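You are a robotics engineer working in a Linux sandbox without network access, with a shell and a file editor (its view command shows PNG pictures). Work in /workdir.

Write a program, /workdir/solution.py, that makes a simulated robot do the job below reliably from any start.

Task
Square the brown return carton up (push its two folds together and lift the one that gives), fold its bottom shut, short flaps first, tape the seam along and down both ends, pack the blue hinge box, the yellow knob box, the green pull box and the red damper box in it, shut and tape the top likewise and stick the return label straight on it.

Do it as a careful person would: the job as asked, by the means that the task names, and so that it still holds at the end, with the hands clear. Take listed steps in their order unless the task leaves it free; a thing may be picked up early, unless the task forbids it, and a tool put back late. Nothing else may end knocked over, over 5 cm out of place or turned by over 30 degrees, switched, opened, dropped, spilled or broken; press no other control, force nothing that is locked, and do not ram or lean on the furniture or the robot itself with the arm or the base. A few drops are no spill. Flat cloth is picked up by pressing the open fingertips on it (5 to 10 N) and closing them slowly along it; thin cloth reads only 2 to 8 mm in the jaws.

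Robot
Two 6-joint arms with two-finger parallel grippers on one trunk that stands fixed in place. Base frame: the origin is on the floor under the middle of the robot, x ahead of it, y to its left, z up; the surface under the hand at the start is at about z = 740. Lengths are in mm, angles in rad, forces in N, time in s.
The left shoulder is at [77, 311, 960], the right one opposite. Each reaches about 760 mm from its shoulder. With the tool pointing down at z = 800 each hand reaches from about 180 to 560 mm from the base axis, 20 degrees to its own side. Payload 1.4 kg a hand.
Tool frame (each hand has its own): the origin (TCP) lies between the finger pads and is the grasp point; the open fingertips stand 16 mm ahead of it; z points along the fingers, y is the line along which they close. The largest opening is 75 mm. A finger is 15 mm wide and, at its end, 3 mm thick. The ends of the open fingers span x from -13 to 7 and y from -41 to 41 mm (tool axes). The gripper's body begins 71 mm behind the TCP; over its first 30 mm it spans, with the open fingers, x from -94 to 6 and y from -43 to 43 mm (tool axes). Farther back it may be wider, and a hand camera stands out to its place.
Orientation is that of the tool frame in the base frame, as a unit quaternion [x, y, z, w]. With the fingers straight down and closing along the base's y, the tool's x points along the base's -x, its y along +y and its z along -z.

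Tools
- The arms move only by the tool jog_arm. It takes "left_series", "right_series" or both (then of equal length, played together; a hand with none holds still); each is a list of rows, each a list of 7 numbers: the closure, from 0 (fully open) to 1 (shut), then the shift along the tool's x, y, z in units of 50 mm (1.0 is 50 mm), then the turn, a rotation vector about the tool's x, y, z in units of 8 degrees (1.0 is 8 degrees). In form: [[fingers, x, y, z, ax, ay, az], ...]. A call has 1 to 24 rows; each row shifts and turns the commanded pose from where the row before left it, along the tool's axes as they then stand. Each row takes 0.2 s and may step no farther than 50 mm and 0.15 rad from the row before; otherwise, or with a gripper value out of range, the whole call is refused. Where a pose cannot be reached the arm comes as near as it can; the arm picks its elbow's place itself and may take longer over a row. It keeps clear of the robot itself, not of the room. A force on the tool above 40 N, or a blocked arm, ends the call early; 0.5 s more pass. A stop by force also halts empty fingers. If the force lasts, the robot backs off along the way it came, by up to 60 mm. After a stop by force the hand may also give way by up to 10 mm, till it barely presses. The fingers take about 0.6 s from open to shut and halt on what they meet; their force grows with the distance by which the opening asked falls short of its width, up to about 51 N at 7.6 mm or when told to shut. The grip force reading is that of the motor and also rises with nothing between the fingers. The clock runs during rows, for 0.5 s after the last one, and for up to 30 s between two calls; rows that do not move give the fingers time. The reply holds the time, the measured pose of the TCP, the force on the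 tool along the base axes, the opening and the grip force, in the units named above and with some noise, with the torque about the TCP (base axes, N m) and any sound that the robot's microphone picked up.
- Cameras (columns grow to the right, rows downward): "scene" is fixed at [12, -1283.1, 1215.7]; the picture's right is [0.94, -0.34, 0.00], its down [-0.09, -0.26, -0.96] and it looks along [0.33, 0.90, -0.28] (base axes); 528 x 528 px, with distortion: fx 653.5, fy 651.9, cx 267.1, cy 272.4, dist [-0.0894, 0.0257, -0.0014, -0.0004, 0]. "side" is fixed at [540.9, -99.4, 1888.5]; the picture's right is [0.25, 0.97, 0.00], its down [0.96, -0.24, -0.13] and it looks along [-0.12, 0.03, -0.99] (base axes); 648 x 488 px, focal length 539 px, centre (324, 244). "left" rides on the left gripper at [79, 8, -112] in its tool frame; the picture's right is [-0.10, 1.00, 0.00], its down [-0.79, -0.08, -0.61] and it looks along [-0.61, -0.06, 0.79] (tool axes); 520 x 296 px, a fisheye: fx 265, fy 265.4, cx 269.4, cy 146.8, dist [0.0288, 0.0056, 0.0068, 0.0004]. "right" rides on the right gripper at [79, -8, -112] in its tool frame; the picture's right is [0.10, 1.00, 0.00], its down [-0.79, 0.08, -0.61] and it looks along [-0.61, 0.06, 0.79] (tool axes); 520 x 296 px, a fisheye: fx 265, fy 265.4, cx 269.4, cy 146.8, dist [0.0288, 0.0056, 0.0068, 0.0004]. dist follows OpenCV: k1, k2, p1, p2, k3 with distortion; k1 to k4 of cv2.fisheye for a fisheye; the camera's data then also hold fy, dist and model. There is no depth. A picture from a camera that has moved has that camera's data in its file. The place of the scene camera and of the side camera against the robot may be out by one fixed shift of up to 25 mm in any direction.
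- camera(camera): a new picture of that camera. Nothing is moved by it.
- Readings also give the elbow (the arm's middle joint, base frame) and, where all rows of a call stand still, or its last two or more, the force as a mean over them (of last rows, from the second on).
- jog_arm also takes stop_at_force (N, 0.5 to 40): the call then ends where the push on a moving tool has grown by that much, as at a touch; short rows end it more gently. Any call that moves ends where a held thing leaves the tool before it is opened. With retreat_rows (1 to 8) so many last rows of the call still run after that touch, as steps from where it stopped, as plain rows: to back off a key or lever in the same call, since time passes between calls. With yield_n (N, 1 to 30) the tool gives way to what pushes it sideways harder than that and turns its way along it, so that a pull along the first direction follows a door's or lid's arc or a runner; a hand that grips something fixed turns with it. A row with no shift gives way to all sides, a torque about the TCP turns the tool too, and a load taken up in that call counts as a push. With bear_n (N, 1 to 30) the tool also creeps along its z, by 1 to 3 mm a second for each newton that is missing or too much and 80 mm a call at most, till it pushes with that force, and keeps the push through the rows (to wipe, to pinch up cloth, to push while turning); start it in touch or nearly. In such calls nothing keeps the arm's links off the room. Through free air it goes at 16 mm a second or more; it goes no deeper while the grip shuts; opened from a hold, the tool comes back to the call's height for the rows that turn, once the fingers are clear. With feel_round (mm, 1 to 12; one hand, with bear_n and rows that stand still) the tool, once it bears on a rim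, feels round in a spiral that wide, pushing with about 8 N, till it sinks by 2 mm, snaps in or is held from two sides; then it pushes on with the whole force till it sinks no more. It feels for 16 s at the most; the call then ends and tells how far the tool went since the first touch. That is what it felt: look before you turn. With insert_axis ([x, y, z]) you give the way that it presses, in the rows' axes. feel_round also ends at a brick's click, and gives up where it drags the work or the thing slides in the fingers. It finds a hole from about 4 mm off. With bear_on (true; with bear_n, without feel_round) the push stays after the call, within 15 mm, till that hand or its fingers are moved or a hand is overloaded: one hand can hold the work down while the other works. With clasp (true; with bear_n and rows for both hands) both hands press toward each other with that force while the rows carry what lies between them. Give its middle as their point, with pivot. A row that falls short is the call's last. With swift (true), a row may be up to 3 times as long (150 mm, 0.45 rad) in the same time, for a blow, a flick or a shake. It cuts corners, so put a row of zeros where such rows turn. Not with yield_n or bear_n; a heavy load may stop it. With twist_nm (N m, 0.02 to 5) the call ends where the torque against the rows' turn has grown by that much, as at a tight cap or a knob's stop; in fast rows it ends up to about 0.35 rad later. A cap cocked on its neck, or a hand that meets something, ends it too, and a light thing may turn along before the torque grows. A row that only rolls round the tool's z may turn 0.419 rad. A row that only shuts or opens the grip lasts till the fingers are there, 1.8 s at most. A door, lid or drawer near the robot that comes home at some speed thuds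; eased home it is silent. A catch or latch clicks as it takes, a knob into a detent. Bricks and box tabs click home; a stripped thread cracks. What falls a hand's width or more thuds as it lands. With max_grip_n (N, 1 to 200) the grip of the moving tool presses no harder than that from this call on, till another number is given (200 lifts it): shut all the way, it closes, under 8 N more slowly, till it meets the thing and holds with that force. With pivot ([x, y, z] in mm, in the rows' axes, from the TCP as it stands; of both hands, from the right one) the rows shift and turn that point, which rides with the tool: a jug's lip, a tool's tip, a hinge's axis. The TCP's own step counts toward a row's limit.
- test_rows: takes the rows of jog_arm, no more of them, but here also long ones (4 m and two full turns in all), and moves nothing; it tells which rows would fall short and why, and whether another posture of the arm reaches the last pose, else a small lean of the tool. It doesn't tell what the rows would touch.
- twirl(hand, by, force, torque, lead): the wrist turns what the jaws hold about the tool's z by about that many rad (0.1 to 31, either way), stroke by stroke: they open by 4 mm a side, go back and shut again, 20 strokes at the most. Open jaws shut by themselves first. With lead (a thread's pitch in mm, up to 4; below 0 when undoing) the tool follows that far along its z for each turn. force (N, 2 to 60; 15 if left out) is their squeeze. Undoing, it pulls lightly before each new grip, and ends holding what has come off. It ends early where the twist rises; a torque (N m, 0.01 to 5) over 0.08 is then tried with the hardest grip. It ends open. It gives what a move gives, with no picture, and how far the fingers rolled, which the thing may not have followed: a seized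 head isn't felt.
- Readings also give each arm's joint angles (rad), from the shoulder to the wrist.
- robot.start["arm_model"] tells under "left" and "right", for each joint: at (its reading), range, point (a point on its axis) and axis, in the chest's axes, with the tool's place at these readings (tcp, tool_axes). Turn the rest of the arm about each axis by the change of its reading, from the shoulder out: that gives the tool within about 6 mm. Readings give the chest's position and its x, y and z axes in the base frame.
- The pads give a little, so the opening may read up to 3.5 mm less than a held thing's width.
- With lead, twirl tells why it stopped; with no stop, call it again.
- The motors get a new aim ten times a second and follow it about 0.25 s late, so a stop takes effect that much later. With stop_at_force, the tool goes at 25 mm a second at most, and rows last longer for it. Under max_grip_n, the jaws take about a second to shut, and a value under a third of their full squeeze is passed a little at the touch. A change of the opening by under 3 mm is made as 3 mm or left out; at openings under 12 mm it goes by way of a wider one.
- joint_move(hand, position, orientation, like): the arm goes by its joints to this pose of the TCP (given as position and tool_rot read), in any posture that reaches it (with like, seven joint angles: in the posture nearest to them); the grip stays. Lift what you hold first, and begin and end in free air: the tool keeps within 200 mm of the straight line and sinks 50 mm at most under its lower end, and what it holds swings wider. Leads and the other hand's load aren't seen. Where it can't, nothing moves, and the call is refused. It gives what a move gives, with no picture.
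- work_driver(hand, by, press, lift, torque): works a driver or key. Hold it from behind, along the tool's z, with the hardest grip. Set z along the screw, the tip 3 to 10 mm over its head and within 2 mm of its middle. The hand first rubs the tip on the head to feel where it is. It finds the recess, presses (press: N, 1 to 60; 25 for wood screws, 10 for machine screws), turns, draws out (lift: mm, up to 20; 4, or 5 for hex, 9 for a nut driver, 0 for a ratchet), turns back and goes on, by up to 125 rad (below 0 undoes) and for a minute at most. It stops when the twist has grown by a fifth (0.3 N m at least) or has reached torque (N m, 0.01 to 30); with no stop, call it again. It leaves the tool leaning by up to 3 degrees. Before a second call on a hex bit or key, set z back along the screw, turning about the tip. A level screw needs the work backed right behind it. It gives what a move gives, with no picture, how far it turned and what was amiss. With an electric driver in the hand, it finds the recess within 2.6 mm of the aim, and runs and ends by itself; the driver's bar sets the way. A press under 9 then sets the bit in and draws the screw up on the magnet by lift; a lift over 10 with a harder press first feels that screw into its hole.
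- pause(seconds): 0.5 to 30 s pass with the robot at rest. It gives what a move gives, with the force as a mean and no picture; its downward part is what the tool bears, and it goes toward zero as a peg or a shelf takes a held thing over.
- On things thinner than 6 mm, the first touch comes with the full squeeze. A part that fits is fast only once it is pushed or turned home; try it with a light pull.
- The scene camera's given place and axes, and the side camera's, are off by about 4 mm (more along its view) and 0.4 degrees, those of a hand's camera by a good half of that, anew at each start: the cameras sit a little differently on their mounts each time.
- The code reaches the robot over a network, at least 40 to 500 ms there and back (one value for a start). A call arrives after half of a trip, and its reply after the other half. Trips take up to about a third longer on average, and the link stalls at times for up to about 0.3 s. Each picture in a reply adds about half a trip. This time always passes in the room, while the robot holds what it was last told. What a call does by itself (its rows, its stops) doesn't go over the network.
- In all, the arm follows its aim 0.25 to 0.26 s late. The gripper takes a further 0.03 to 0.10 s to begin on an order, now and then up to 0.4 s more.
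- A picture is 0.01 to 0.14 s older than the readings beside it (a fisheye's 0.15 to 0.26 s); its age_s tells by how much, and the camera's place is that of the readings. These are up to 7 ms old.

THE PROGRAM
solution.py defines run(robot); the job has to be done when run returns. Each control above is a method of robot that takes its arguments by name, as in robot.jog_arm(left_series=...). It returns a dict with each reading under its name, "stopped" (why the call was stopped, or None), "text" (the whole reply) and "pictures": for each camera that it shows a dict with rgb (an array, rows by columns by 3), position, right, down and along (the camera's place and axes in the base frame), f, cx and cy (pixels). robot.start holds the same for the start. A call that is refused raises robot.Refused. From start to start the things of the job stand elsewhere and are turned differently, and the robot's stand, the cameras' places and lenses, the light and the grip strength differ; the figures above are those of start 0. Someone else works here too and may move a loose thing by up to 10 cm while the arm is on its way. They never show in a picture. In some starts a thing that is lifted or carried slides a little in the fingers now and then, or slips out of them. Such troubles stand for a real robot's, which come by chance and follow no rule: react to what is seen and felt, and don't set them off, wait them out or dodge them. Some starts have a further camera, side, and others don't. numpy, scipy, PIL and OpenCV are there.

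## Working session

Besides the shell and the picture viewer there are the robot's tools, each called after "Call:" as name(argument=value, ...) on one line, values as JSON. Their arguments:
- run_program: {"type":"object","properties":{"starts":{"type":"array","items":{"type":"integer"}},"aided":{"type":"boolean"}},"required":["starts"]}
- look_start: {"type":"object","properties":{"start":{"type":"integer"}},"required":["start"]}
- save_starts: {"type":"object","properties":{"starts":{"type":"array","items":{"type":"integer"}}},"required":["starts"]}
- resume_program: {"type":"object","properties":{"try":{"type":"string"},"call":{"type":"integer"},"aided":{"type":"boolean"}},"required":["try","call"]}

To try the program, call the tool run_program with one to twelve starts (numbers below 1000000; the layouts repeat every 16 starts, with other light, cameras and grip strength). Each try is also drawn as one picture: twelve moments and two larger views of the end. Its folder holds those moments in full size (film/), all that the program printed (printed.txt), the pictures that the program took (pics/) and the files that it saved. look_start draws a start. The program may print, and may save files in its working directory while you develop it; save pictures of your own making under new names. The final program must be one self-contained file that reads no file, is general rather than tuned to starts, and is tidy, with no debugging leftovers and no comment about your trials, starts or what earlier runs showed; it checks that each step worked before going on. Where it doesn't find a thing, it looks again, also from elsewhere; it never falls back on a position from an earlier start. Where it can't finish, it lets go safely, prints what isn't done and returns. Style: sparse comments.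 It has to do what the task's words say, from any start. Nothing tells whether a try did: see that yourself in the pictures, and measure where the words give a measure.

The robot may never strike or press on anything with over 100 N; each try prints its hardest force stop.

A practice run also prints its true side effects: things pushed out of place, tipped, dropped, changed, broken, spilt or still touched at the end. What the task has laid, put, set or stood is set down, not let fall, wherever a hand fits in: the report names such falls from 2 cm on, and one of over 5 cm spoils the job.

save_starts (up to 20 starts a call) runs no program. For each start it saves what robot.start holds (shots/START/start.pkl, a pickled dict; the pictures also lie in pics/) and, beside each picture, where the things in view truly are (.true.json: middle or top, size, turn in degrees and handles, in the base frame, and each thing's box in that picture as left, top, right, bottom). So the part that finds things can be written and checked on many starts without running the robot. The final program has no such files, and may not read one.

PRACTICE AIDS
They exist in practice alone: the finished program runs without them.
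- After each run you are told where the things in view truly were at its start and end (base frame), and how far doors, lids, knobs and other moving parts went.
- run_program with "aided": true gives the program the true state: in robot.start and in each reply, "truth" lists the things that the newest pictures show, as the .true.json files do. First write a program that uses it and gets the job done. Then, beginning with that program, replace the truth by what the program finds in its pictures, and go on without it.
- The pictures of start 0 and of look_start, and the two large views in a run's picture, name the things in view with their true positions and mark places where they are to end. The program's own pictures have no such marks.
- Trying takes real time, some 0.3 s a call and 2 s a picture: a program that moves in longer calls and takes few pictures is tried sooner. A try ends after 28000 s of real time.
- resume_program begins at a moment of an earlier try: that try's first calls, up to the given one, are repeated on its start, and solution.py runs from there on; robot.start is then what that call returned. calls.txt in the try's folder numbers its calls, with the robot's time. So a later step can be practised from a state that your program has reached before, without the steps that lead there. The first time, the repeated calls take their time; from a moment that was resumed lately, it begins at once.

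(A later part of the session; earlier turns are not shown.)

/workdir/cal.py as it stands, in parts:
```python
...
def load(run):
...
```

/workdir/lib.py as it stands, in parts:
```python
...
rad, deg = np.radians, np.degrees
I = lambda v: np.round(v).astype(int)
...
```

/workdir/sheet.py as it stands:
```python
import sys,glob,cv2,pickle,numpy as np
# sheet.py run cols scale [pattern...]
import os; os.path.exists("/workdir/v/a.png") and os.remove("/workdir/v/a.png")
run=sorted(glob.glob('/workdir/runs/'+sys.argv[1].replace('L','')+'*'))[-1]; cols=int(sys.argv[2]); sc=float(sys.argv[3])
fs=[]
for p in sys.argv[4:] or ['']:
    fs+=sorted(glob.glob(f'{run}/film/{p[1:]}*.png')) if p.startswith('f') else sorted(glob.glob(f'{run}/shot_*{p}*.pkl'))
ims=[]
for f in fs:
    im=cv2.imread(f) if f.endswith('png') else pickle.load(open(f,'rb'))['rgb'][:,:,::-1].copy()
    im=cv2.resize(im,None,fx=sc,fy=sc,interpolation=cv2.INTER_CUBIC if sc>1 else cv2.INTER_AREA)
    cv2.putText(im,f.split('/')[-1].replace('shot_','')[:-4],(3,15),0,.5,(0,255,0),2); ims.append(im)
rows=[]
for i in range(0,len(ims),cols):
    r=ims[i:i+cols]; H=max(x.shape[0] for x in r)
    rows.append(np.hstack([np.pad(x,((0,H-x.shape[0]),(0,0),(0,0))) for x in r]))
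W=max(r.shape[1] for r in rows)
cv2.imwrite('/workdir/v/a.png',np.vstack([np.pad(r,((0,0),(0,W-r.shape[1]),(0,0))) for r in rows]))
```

```bash
cd /workdir && cat cal.py; python3 - <<'E'
import pickle,numpy as np
np.set_printoptions(precision=3,suppress=True,linewidth=170)
for st in (0,5,77777):
    s=pickle.load(open(f'shots/{st}/start.pkl','rb')); m=s['arm_model']['left']
    print(s['chest position'], np.array(m['at']), np.array(m['point'])[:3].ravel())
print({k:(v if k!='rgb' else v.shape) for k,v in s['pictures']['left'].items()})
print(np.array(m['range']).ravel())
E
```

```text
from lib import *
import glob,sys
from scipy.optimize import least_squares
def rays(c, uv):
    u=(np.atleast_2d(uv)-[c['cx'],c['cy']])/[c['f'],c.get('fy',c['f'])]
    if c.get('model')=='fisheye':
        r=np.hypot(*u.T)+1e-9; t=r.copy(); k=c['dist']
        for _ in range(8): t=r/(1+k[0]*t**2+k[1]*t**4+k[2]*t**6+k[3]*t**8)
        return np.c_[u*(np.sin(t)/r)[:,None],np.cos(t)]
    if 'dist' in c: u=cv2.undistortPoints(u[:,None],np.eye(3),np.array(c['dist']))[:,0]
    d=np.c_[u,np.ones(len(u))]; return d/np.linalg.norm(d,axis=1)[:,None]
def axes(c): return Rot.from_matrix(np.array([c['right'],c['down'],c['along']]).T).as_matrix()
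def load(run):
    S=[pickle.load(open(f,'rb')) for f in sorted(glob.glob(run+'/shot_*'))]
    M={}
    for h in ('left','right'):
        g=np.percentile([cv2.cvtColor(c['rgb'],cv2.COLOR_RGB2GRAY) for c in S if c['cam']==h],85,axis=0)
        M[h]=(cv2.dilate((g<110).astype(np.uint8),np.ones((11,11)))==0).astype(np.uint8)
    sift=cv2.SIFT_create(contrastThreshold=.02,enable_precise_upscale=True)
    for c in S:
        k,d=sift.detectAndCompute(cv2.cvtColor(c['rgb'],cv2.COLOR_RGB2GRAY),M.get(c['cam']))
        c['uv']=np.array([p.pt for p in k]); c['d']=np.sqrt(d/d.sum(1)[:,None]); c['ray']=rays(c,c['uv'])
    pairs=[]
    for i,a in enumerate(S):
        for j,b in enumerate(S[:i]):
            D=a['d']@b['d'].T; o=np.argpartition(-D,1,axis=1)[:,:2]; n=np.arange(len(D)); d=2-2*D[n[:,None],o]
            ok=(d[:,0]<.6*d[:,1])&(D.argmax(0)[o[:,0]]==n)
            ia,ib=n[ok],o[ok,0]
            if len(ia)>=8: pairs.append(np.c_[np.full(len(ia),i),np.full(len(ia),j),a['ray'][ia],b['ray'][ib]])
    return S,np.vstack(pairs)
def epi(P,R,m):
    i,j=m[:,0].astype(int),m[:,1].astype(int)
    a=np.einsum('nij,nj->ni',R[i],m[:,2:5]); b=np.einsum('nij,nj->ni',R[j],m[:,5:8]); t=P[i]-P[j]
    ta,tb=np.cross(t,a),np.cross(t,b)
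    return 265*(ta*b).sum(1)/np.sqrt((ta**2).sum(1)+(tb**2).sum(1))
def solve(fun,m,sig,scales=(20,10,5,2,1,.7,.5,.5,.5),x=None):
    x=np.zeros(len(sig)) if x is None else x
    for s in scales:
        r=epi(*fun(x*sig),m)
        Jm=np.array([(epi(*fun((x+1e-3*e)*sig),m)-r)/1e-3 for e in np.eye(len(x))]).T
        for _ in range(1):
            w=1/(1+(r/s)**2)**2/max(s,1)**2
            H=Jm.T@(Jm*w[:,None])+np.eye(len(x)); x=x-np.linalg.solve(H,Jm.T@(w*r)+x)
    r=epi(*fun(x*sig),m); print('inl',(abs(r)<1).mean().round(3),(abs(r)<3).mean().round(3),'med',np.median(abs(r)).round(3),len(m))
    return x*sig,np.sqrt(np.diag(np.linalg.inv(H)))*sig
if __name__=='__main__':
    for run in sys.argv[1:]:
        S,m=load(run); s0=pickle.load(open(run+'/s0.pkl','rb'))
        print([int(((m[:,0]==i)|(m[:,1]==i)).sum()) for i in range(len(S))])
        pickle.dump((S,m,s0),open(run+'/cal.pkl','wb'))
[0.1, 0.1, 960.0] [-0.592  0.108  0.     1.813  1.221  1.582 -0.586] [ 60.  300.  -40.9  76.6 311.1   0.   76.6 311.1   0. ]
[-0.1, -0.1, 960.0] [-0.977  0.383  0.     1.464  1.284  1.584 -0.974] [ 60.  300.  -40.9  71.2 316.6   0.   71.2 316.6   0. ]
[0.0, -0.0, 959.9] [-0.01   0.067  0.     1.673  1.395  1.579 -0.018] [ 60.  300.  -40.9  80.  300.2   0.   80.  300.2   0. ]
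{'position': array([ 226.6,  311.4, 1112.1]), 'right': array([0.105, 0.994, 0.01 ]), 'down': array([ 0.782, -0.089,  0.616]), 'along': array([ 0.614, -0.057, -0.787]), 'f': 265.0, 'cx': 269.4, 'cy': 146.8, 'fy': 265.4, 'dist': array([0.029, 0.006, 0.007, 0.   ]), 'model': 'fisheye', 'age_s': 0.181, 'rgb': (296, 520, 3)}
[-2.583  3.019 -1.536  2.059  0.     0.     0.035  3.054 -1.536  1.536  0.035  3.107 -2.059  2.059]
```

```bash
cd /workdir && ls runs/005_start12 | head -40 | tr '\n' ' '; python3 - <<'E'
from lib import *
S,m,s0=pickle.load(open('runs/005_start12/cal.pkl','rb'))
for i,c in enumerate(S):
    if c['cam']=='left': print(I(c['position']),np.round(c['along'],2).tolist(),I(deg(np.array(c['read']['left_joint angles'])[J])),int(((m[:,0]==i)|(m[:,1]==i)).sum()))
print(len(m)); print(repr(S[-1]['right'].tolist()),S[-1]['read']['right_tool_rot'])
E
python3 sheet.py 005_start12 4 .6 left
```

```text
cal.pkl calls.txt film film.png log.txt pics printed.txt s0.pkl shot_001_side.pkl shot_002_scene.pkl shot_005_left.pkl shot_006_right.pkl shot_009_left.pkl shot_010_right.pkl shot_013_left.pkl shot_014_right.pkl shot_017_left.pkl shot_018_right.pkl shot_021_left.pkl shot_022_right.pkl shot_025_left.pkl shot_026_right.pkl shot_029_left.pkl shot_030_right.pkl shot_033_left.pkl shot_034_right.pkl shot_037_left.pkl shot_038_right.pkl shot_041_left.pkl shot_042_right.pkl shot_045_left.pkl shot_046_right.pkl shot_049_left.pkl shot_050_right.pkl shot_053_left.pkl shot_054_right.pkl shot_057_left.pkl shot_058_right.pkl shot_061_left.pkl shot_062_right.pkl [343 470 995] [0.58, -0.28, -0.76] [-19  36  78  67  85 -33] 1035
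[ 356  448 1024] [0.16, -0.51, -0.85] [ -6  27  91  72  93 -61] 870
[ 495  434 1049] [0.37, -0.55, -0.75] [ -1  21  97  29  93 -94] 1126
[ 352  261 1083] [0.69, -0.37, -0.62] [ 20  19  81  62 102 -22] 1304
[ 231  141 1015] [0.94, -0.05, -0.35] [ 28  -7 119  34  96  36] 1552
[ 536  384 1024] [-0.08, -0.88, -0.48] [  -2   22   89   48   60 -110] 1600
[209 381 996] [0.78, -0.36, -0.51] [-12  -9 126  46  76 -27] 1769
[ 546  293 1012] [0.07, -0.63, -0.77] [ 16  37  76  48  91 -86] 1432
[ 250  249 1013] [0.49, -0.42, -0.77] [ 28   9 112  55  95 -14] 1237
[350 470 988] [0.54, -0.64, -0.55] [-20  38  72  78  64 -47] 1538
[302 396 895] [0.62, -0.75, -0.23] [-13  13 122  32  52 -46] 1312
[ 478  309 1056] [0.59, -0.71, -0.38] [  8  35  57  59  77 -41] 1762
[ 218  274 1011] [0.73, -0.55, -0.41] [ 23 -17 128  40  90 -15] 1587
[ 201  468 1033] [0.74, -0.25, -0.62] [-26  -6 118  53  85 -47] 1239
[184 172 977] [0.79, 0.07, -0.61] [ 43  12 116  56 122  25] 982
[ 254  223 1042] [0.78, -0.43, -0.45] [  9   1 111  47  61  14] 1876
[ 250  321 1021] [0.68, -0.41, -0.61] [-10  11 108  61  57  -6] 1386
[220 300 997] [0.75, -0.32, -0.58] [ -8   2 122  48  60   1] 1382
[337 357 926] [0.89, -0.24, -0.38] [  5  12 126   4 104 -31] 1733
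[ 285  366 1044] [0.53, -0.47, -0.71] [  4   5 107  59  89 -38] 1328
[240 269 922] [0.47, -0.87, -0.16] [  9   3 131  32  42 -24] 1505
[240 417 989] [0.75, -0.29, -0.59] [-22   9 112  53  71 -26] 1426
27625
[-0.7628, 0.3599, -0.5373] [-0.49, 0.822, -0.186, 0.222]
```

View /workdir/v/a.png

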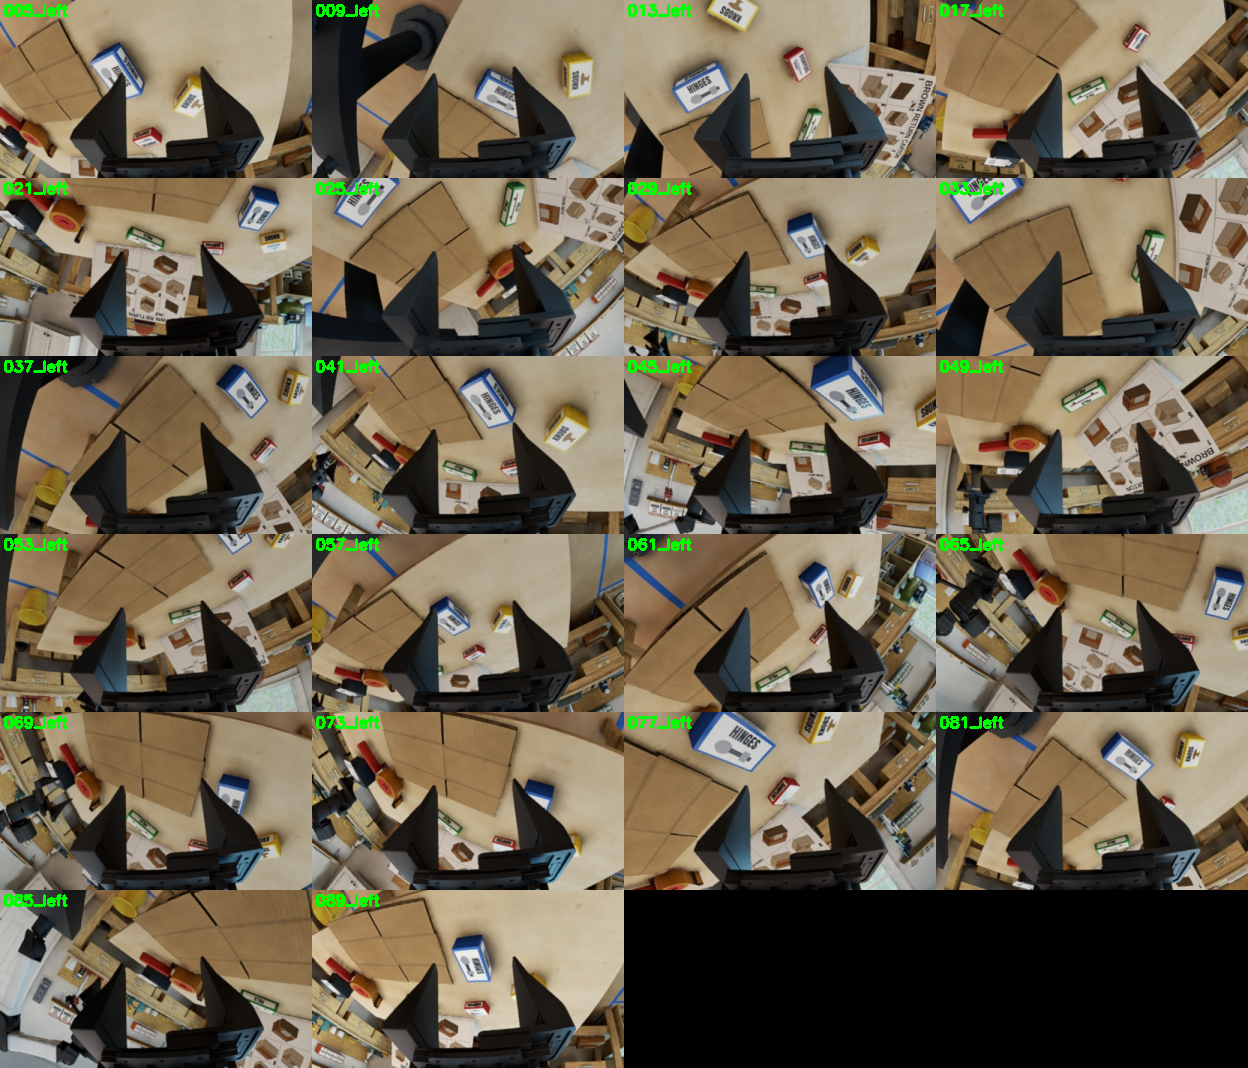

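```bash
cd /workdir; ls; wc -l *.py
```

```text
__pycache__
cal.py
cal2.py
cal3.py
cal4.py
crop.py
dry.py
exp_flip2.py
exp_long.py
exp_over.py
exp_square.py
exp_stand.py
exp_tape1.py
exp_tape2.py
flaplib.py
fliplib.py
fr.py
gunlib.py
lay.py
lib.py
lib0.py
ll
ov.py
pics
runs
sheet.py
shots
solution.py
start0
t.py
tr.py
v
   50 cal.py
   31 cal2.py
   46 cal3.py
   37 cal4.py
   11 crop.py
   38 dry.py
   35 exp_flip2.py
   29 exp_long.py
   22 exp_over.py
   27 exp_square.py
   18 exp_stand.py
   21 exp_tape1.py
   19 exp_tape2.py
   20 flaplib.py
   22 fliplib.py
   20 fr.py
   35 gunlib.py
   13 lay.py
  222 lib.py
  156 lib0.py
   25 ov.py
   18 sheet.py
   22 solution.py
   23 t.py
   23 tr.py
  983 total
```

```bash
cd /workdir; cat lib.py
```

```text
import numpy as np, cv2, pickle, os, json
from scipy.spatial.transform import Rotation as Rot
np.set_printoptions(precision=1, suppress=True, linewidth=160)
A = lambda *a: np.array(a, float)
X, Y, Z = np.eye(3)
rad, deg = np.radians, np.degrees
I = lambda v: np.round(v).astype(int)
def unit(v): return np.asarray(v, float) / np.linalg.norm(v)
def rv(v): return Rot.from_rotvec(v).as_matrix()
def turn(axis, d): return rv(unit(axis) * rad(d))
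def logr(R): return Rot.from_matrix(R).as_rotvec()
DOWN = np.diag([-1., 1, -1])
def down(yaw=0, lean=0, side=0):
    """fingers down; yaw about base z; lean>0 tips the fingers away from the camera side"""
    return turn(Z, yaw) @ turn(X, side) @ turn(Y, -lean) @ DOWN
def frame(z, x):
    z = unit(z); x = unit(x - z * (z @ x)); return np.c_[x, np.cross(z, x), z]
W0 = np.zeros(6)
J = [0, 1, 3, 4, 5, 6]
class Kin:
    def __init__(s, m, chest):
        s.at = np.array(m['at'])[J]; s.rng = np.array(m['range'])[J]
        s.pt = np.array(m['point'])[J] + chest; s.ax = np.array([unit(a) for a in np.array(m['axis'])[J]])
        s.p0 = np.array(m['tcp']) + chest; s.R0 = Rot.from_matrix(np.array(m['tool_axes']).T).as_matrix()
    def chain(s, q):
        R, t, pts, axs = np.eye(3), np.zeros(3), [], []
        Rs = Rot.from_rotvec(s.ax * (np.asarray(q) - s.at)[:, None]).as_matrix()
        for i in range(6):
            pts.append(R @ s.pt[i] + t); axs.append(R @ s.ax[i])
            t = t + R @ (s.pt[i] - Rs[i] @ s.pt[i]); R = R @ Rs[i]
        return R @ s.p0 + t, R @ s.R0, np.array(pts), np.array(axs)
    def fk(s, q): return s.chain(q)[:2]
    dq = np.zeros(6); load = None
    def flex(s, q):
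        p, R, pts, ax = s.chain(q)
        com = np.array([(pts[1] + pts[2]) / 2, (pts[2] + pts[3]) / 2, pts[4], p + R @ A(-45, 0, -100)])
        m = A(1.4, 1, .5, .9) * (A(1, 2, 3, 5) >= np.arange(6)[:, None])
        G = (np.cross(m @ com - m.sum(1)[:, None] * pts, -9.81e-3 * Z) * ax).sum(1)
        if s.load: G = G + (np.cross(p + R @ s.load[1] - pts, -1e-3 * s.load[0] * Z) * ax).sum(1)
        return rad(A(0, .04, .04, .35, .5, 0)) * G
    def shift(s, p, R, q, sign, w=W0):
        a, B, pts, ax = s.chain(q); tau = np.cross(ax, a - pts) @ w[:3] / 1000 + ax @ w[3:]
        qc = q + sign * (s.dq + s.flex(q)) + tau / STIFF; c, D = s.fk(qc)
        return p + c - a, D @ B.T @ R
    def ik(s, p, R, q=None, n=60):
        q = (s.at if q is None else np.array(q)).copy()
        for _ in range(n):
            a, B, pts, axs = s.chain(q)
            e = np.r_[p - a, 200 * logr(R @ B.T)]
            if np.abs(e).max() < .05: break
            Jm = np.r_[np.cross(axs, a - pts).T, 200 * axs.T]
            d = np.linalg.solve(Jm.T @ Jm + 100 * np.eye(6), Jm.T @ e)
            q = np.clip(q + d * min(1, .4 / np.abs(d).max()), s.rng[:, 0], s.rng[:, 1])
        return q, np.linalg.norm(e)
STIFF = A(80, 80, 80, 10, 10, 10); FRIC = rad(A(.25, .45, .52, .45, .45, .43))
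def wp(b):
    return (np.array(b[0], float), b[1], W0 if len(b) < 3 else np.r_[b[2], 0, 0, 0][:6])
def project(c, P):
    P = np.atleast_2d(P); d = (P - c['position']) @ np.array([c['right'], c['down'], c['along']]).T
    if c.get('model') == 'fisheye':
        r = np.hypot(d[:, 0], d[:, 1]) + 1e-9; t = np.arctan2(r, d[:, 2]); k = c['dist']
        u = d[:, :2] * (t * (1 + k[0]*t**2 + k[1]*t**4 + k[2]*t**6 + k[3]*t**8) / r)[:, None]
    else:
        u = d[:, :2] / d[:, 2:]
        if 'dist' in c:
            k = c['dist']; r2 = (u**2).sum(1); x, y = u.T; g = 1 + k[0]*r2 + k[1]*r2**2 + k[4]*r2**3
            u = np.c_[x*g + 2*k[2]*x*y + k[3]*(r2 + 2*x*x), y*g + k[2]*(r2 + 2*y*y) + 2*k[3]*x*y]
    return u * [c['f'], c.get('fy', c['f'])] + [c['cx'], c['cy']]
CAL = {1: [-1.85,.2,.3,1.2,-.15,1.46, 1.5,-.08,.3,-4,-1.3,-1.6], 12: [1.1,.14,.6,.95,1.82,-.4, .1,-.1,1.1,1.2,1.3,-4.8]}
class Bot:
    def __init__(s, robot, state=None, cal=None):
        s.off = A(11, 0, 0) * (cal == 12); s.robot = robot; s.r = robot.start; s.n = 0; s.log = open('log.txt', 'a'); s.shots = []
        if state:
            st = [x for x in pickle.load(open(f'/workdir/runs/{state[0]}/state.pkl', 'rb')) if x['n'] <= state[1]]
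            s.hist = st; st = st[-1]; s.raw = st['raw']; s.cmd, s.g, s.n, s.s0 = st['cmd'], st['g'], state[1], pickle.load(open(f'/workdir/runs/{state[0]}/s0.pkl', 'rb'))
        else:
            s.s0 = robot.start; s.hist = []
            s.g = dict(left=0., right=0.)
        pickle.dump(s.s0, open('s0.pkl', 'wb'))
        s.kin = {h: Kin(s.s0['arm_model'][h], np.array(s.s0['chest position'])) for h in s.g}
        if cal: s.kin['left'].dq, s.kin['right'].dq = rad(CAL[cal]).reshape(2, 6)
        if state:
            for h in s.g: s.kin[h].load = st.get('load', {}).get(h)
        if not state: s.cmd = {h: s.pose(h) for h in s.g}; s.raw = {h: s.read(h) for h in s.g}
        s.qd = {h: s.kin[h].ik(*s.cmd[h][:2], s.q(h))[0] for h in s.g}; s.back = dict(s.hist[-1].get('back', {h: np.zeros(6) for h in s.g})) if state else {h: np.zeros(6) for h in s.g}
        s.T = dict(s.hist[-1].get('T', {})) if state else {}; s.truth(s.r)
        if 'clock' not in s.r: raise ValueError('resume from a move')
    def truth(s, r):
        for t in r.get('truth', []):
            t = dict(t)
            for k in ('centre', 'top', 'pivot', 'handles'):
                if k in t: t[k] = (np.array(t[k]) - s.off).round(1).tolist()
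            s.T[t['name'].replace('brown return ', '').replace('carton ', '')] = t
    def say(s, *a): print(*a, file=s.log, flush=True)
    def pose(s, h):
        k = s.kin[h]; p, R = s.read(h); return k.shift(p, R, k.ik(p, R, s.q(h), 3)[0], 1)
    def read(s, h): return np.array(s.r[h + '_position']), Rot.from_quat(s.r[h + '_tool_rot']).as_matrix()
    def q(s, h): return np.array(s.r[h + '_joint angles'])[J]
    def done(s, r, hands=(), tag=''):
        s.n += 1; s.truth(r)
        if 'clock' in r: s.r = r
        for h in () if s.quiet else hands:
            p, R = s.pose(h)
            s.say(s.n, tag, h[0], I(p), 'lag', I(p - s.cmd[h][0]), I(deg(logr(R @ s.cmd[h][1].T))), 'F', I(r[h + '_wrist_force']), 'o', round(r[h + '_opening']), r['stopped'] or '', r.get('sound', ''))
        STD = [h + '_' + k for h in ('left', 'right') for k in ('position', 'tool_rot', 'wrist_force', 'torque', 'opening', 'gripper_force', 'joint angles', 'elbow')] + ['stopped', 'clock', 'chest position', 'chest axes', 'text', 'pictures', 'truth', 'sound']
        extra = [f'{k[:28]}: {str(v)[:150]}' for k, v in r.items() if k not in STD and 'allow a turn' not in k and 'taken' not in k and 'mean force' not in k and 'stops so far' not in k and 'stopped in' not in k]
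        if extra: s.say('   ', extra)
        s.hist.append(dict(n=s.n, cmd=dict(s.cmd), raw=dict(s.raw), g=dict(s.g), T=dict(s.T), back=dict(s.back), load={h: s.kin[h].load for h in s.g}, q={h: s.q(h) for h in s.g})); pickle.dump(s.hist, open('state.pkl', 'wb'))
    def motor(s, h, p, R, w):
        k = s.kin[h]; q = k.ik(p, R, s.qd[h])[0]
        lim = np.maximum(1, np.abs(s.back[h]) - np.abs(q - s.qd[h]) / rad(3)); s.back[h] = np.clip(s.back[h] + (q - s.qd[h]) / rad(.25), -lim, lim); s.qd[h] = q
        a, B, pts, ax = k.chain(q); tau = np.cross(ax, a - pts) @ w[:3] / 1000 + ax @ w[3:]
        if k.load: tau = tau + np.cross(ax, a + B @ k.load[1] - pts)[:, 2] * k.load[0] / 1000
        return k.fk(np.clip(q - k.dq - k.flex(q) + tau / STIFF + FRIC * s.back[h], *k.rng.T))
    def play(s, paths, tag='', **kw):
        steps = []; last = dict(s.raw)
        for i in range(max(len(p) for p in paths.values())):
            aim = {h: P[min(i, len(P) - 1)] for h, P in paths.items()}; to = {h: s.motor(h, *a[:3]) for h, a in aim.items()}
            n = int(max(max(np.linalg.norm(to[h][0] - last[h][0]) / 49, np.linalg.norm(logr(to[h][1] @ last[h][1].T)) / .148) for h in to)) + 1
            seg = {h: s.line(last[h], to[h], aim[h][3], n=n) for h in to}; last.update(to)
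            steps += [{h: seg[h][j] for h in to} for j in range(n)]
        for h in aim: s.cmd[h] = aim[h][:3]
        for a in range(0, len(steps), 24):
            args = {h + '_series': [] for h in paths}
            for st in steps[a:a + 24]:
                for h, (p, R, _, g) in st.items():
                    p0, R0 = s.raw[h]; s.raw[h] = (p, R); s.g[h] = g
                    args[h + '_series'].append([float(g), *(R0.T @ (p - p0) / 50).tolist(), *(deg(logr(R0.T @ R)) / 8).tolist()])
            r = s.robot.jog_arm(**args, **kw)
            short = any('out of reach' in k for k in r)
            if short and not r['stopped']:
                s.r = r
                for h in paths:
                    if any(k.startswith(h) and 'out of reach' in k for k in r): s.raw[h] = s.read(h); s.back[h] = np.zeros(6)
            if r['stopped']:
                s.r = r
                for h in paths: s.cmd[h] = s.pose(h); s.raw[h] = s.read(h); s.qd[h] = s.qt(h)
            s.done(r, paths if r['stopped'] or a + 24 >= len(steps) else (), tag)
            if r['stopped']: break
        return r
    def give(s, h):
        a, B, pts, ax = s.kin[h].chain(s.qd[h]); Jv = np.cross(ax, a - pts); return Jv.T @ (Jv / STIFF[:, None]) / 1000
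    def track(s, paths, free={}, most=14, gain=.7, bias=None, tag='track'):
        bias = bias or {}
        for h in paths: bias.setdefault(h, np.zeros(3))
        n = max(map(len, paths.values()))
        for i in range(n):
            aim = {h: wp(P[min(i, len(P) - 1)]) for h, P in paths.items()}
            s.quiet = i % 4 != 3 and i < n - 1
            r = s.play({h: [(p, R, w + np.r_[bias[h], 0, 0, 0], s.g[h])] for h, (p, R, w) in aim.items()}, tag); s.quiet = False
            if r['stopped']: break
            for h in aim:
                P = np.eye(3) if h not in free else np.linalg.svd(np.atleast_2d(free[h]))[2][len(np.atleast_2d(free[h])):]
                d = P.T @ np.linalg.solve(P @ s.give(h) @ P.T + .3 * np.eye(len(P)), P @ (aim[h][0] - s.pose(h)[0]))
                f = bias[h] + gain * d; bias[h] = f * min(1, most / (np.linalg.norm(f) + 1e-9))
        return bias
    quiet = False
    def qt(s, h): q = s.q(h); return q + s.kin[h].dq + s.kin[h].flex(q)
    def settle(s, *hands, n=2, tol=1):
        for _ in range(n):
            hs = [h for h in hands if np.linalg.norm(s.pose(h)[0] - s.cmd[h][0]) > tol]
            if not hs: break
            for h in hs:
                e = s.qd[h] - s.qt(h); s.back[h] = np.where(np.abs(e) < rad(.08), s.back[h], np.where(e * s.back[h] > 0, s.back[h] + e / FRIC, np.sign(e) * .8))
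            keep = {h: s.back[h].copy() for h in hs}
            P = {}
            for h in hs: P[h] = [(*wp(s.cmd[h]), s.g[h])]
            s.play(P, 'settle')
    def line(s, a, b, g, v=40, w=7.5, n=None):
        a, b = wp(a), wp(b); dr = logr(b[1] @ a[1].T)
        n = n or int(max(1, np.ceil(np.linalg.norm(b[0] - a[0]) / v), np.ceil(deg(np.linalg.norm(dr)) / w), np.ceil(np.linalg.norm(b[2][:3] - a[2][:3]) / 2)))
        return [(a[0] + (b[0] - a[0]) * t, rv(dr * t) @ a[1], a[2] + (b[2] - a[2]) * t, g) for t in np.arange(1, n + 1) / n]
    def way(s, h, pts, g=None, v=40, w=7.5):
        a = s.cmd[h]; out = []; g = s.g[h] if g is None else g
        for b in pts:
            if not isinstance(b, tuple): b = (b, a[1])
            b = wp(b); out += s.line(a, b, g, v, w); a = b
        q = s.q(h)
        for p, R, *_ in out:
            q, e = s.kin[h].ik(p, R, q)
            if e > 1: s.say('   UNREACHABLE', h, p, round(e, 1), np.round(q * 100)); break
        return out
    def go(s, h, *pts, g=None, v=40, w=7.5, tag='', **kw): return s.play({h: s.way(h, pts, g, v, w)}, tag, **kw)
    def both(s, l, r, gl=None, gr=None, v=40, w=7.5, tag='', **kw): return s.play(dict(left=s.way('left', l, gl, v, w), right=s.way('right', r, gr, v, w)), tag, **kw)
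    def grip(s, h, g, **kw): return s.play({h: [(*wp(s.cmd[h]), g)]}, 'grip', **kw)
    def jump(s, h, p, R, **kw):
        s.cmd[h] = (np.array(p, float), R); p, R = s.raw[h] = s.motor(h, p, R, W0)
        r = s.robot.joint_move(hand=h, position=list(map(float, p)), orientation=Rot.from_matrix(R).as_quat().tolist(), **kw)
        s.done(r, [h], 'jump'); return r
    def wait(s, t): s.done(s.robot.pause(seconds=t), (), 'pause')
    def look(s, cam):
        r = s.robot.camera(camera=cam); s.done(r); c = dict(r['pictures'][cam]); c['cam'] = cam; c['n'] = s.n
        c['truth'] = r.get('truth'); c['read'] = {k: v for k, v in s.r.items() if k not in ('pictures', 'text', 'truth', 'arm_model')}
        pickle.dump(c, open(f'shot_{s.n:03d}_{cam}.pkl', 'wb')); return c
    def carton(s):
        t = s.T['carton']; return np.array(t['centre']), turn(Z, t['yaw'])
    def tell(s, *names, cam='side'):
        if cam: s.look(cam)
        c = s.T['carton']; o = f"   carton {I(c['centre'])} yaw {c['yaw']:.0f} tilt {c['tilt']} |"
        for n, t in sorted(s.T.items()):
            if 'now' in t and n != 'back wall': o += (' ' + ''.join(w[0] for w in n.split()[:2]) + ' %.0f' % t['now']) if abs(t['now']) > .9 else ''
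        for n in names: o += f" | {n} {s.T[n]['centre']} {s.T[n].get('yaw')} {s.T[n].get('tilt')}"
        s.say(o)
def view(h, eye, target, up=Z, off=0):
    """tool pose that puts the hand camera at eye, looking at target; off>0 moves the target away from the fingers"""
    s = 1 if h == 'left' else -1
    a = unit(A(-.61, -.06 * s, .79)); d = A(-.79, -.08 * s, -.61); C = frame(a, d) @ turn(Y, -off)
    R = frame(np.asarray(target, float) - eye, up) @ C.T
    return eye - R @ A(79, 8 * s, -112), R
RNG = rad(A([-148, 173], [-88, 118], [2, 175], [-88, 88], [2, 178], [-118, 118]))
def cik(h, p, R):
    """closed-form joints and the least margin (deg) to a joint's end"""
    W = p + R @ A(-44, 0, -166.3) - A(60, 300 if h == 'left' else -300, 960)
    q0 = np.arctan2(W[1], W[0]); L = turn(Z, -deg(q0)) @ R; z = L[:, 2]
    pitch = np.arctan2(-z[2], z[0]); side = np.arcsin(np.clip(z[1], -1, 1))
    r, u = np.hypot(*W[:2]) - 20 - 74.1 * np.cos(pitch), W[2] + 74.1 * np.sin(pitch); d = np.hypot(r, u)
    c = (d * d + 264**2 - 252.2**2) / (2 * d * 264); e = (264**2 + 252.2**2 - d * d) / (2 * 264 * 252.2)
    q1 = np.pi / 2 - np.arctan2(u, r) - np.arccos(np.clip(c, -1, 1)); q2 = np.pi - np.arccos(np.clip(e, -1, 1)) + rad(13.76)
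    q3 = (pitch - (q1 + q2 - np.pi / 2) + np.pi) % (2 * np.pi) - np.pi
    M = (rv(Y * pitch) @ rv(Z * side) @ A([0, 0, 1], [0, 1, 0], [-1, 0, 0])).T @ L
    q = A(q0, q1, q2, q3, np.pi / 2 - side, np.arctan2(M[1, 0], M[0, 0]))
    return q, min(deg(np.minimum(q - RNG[:, 0], RNG[:, 1] - q)).min(), (516.2 - d) / 2)
```

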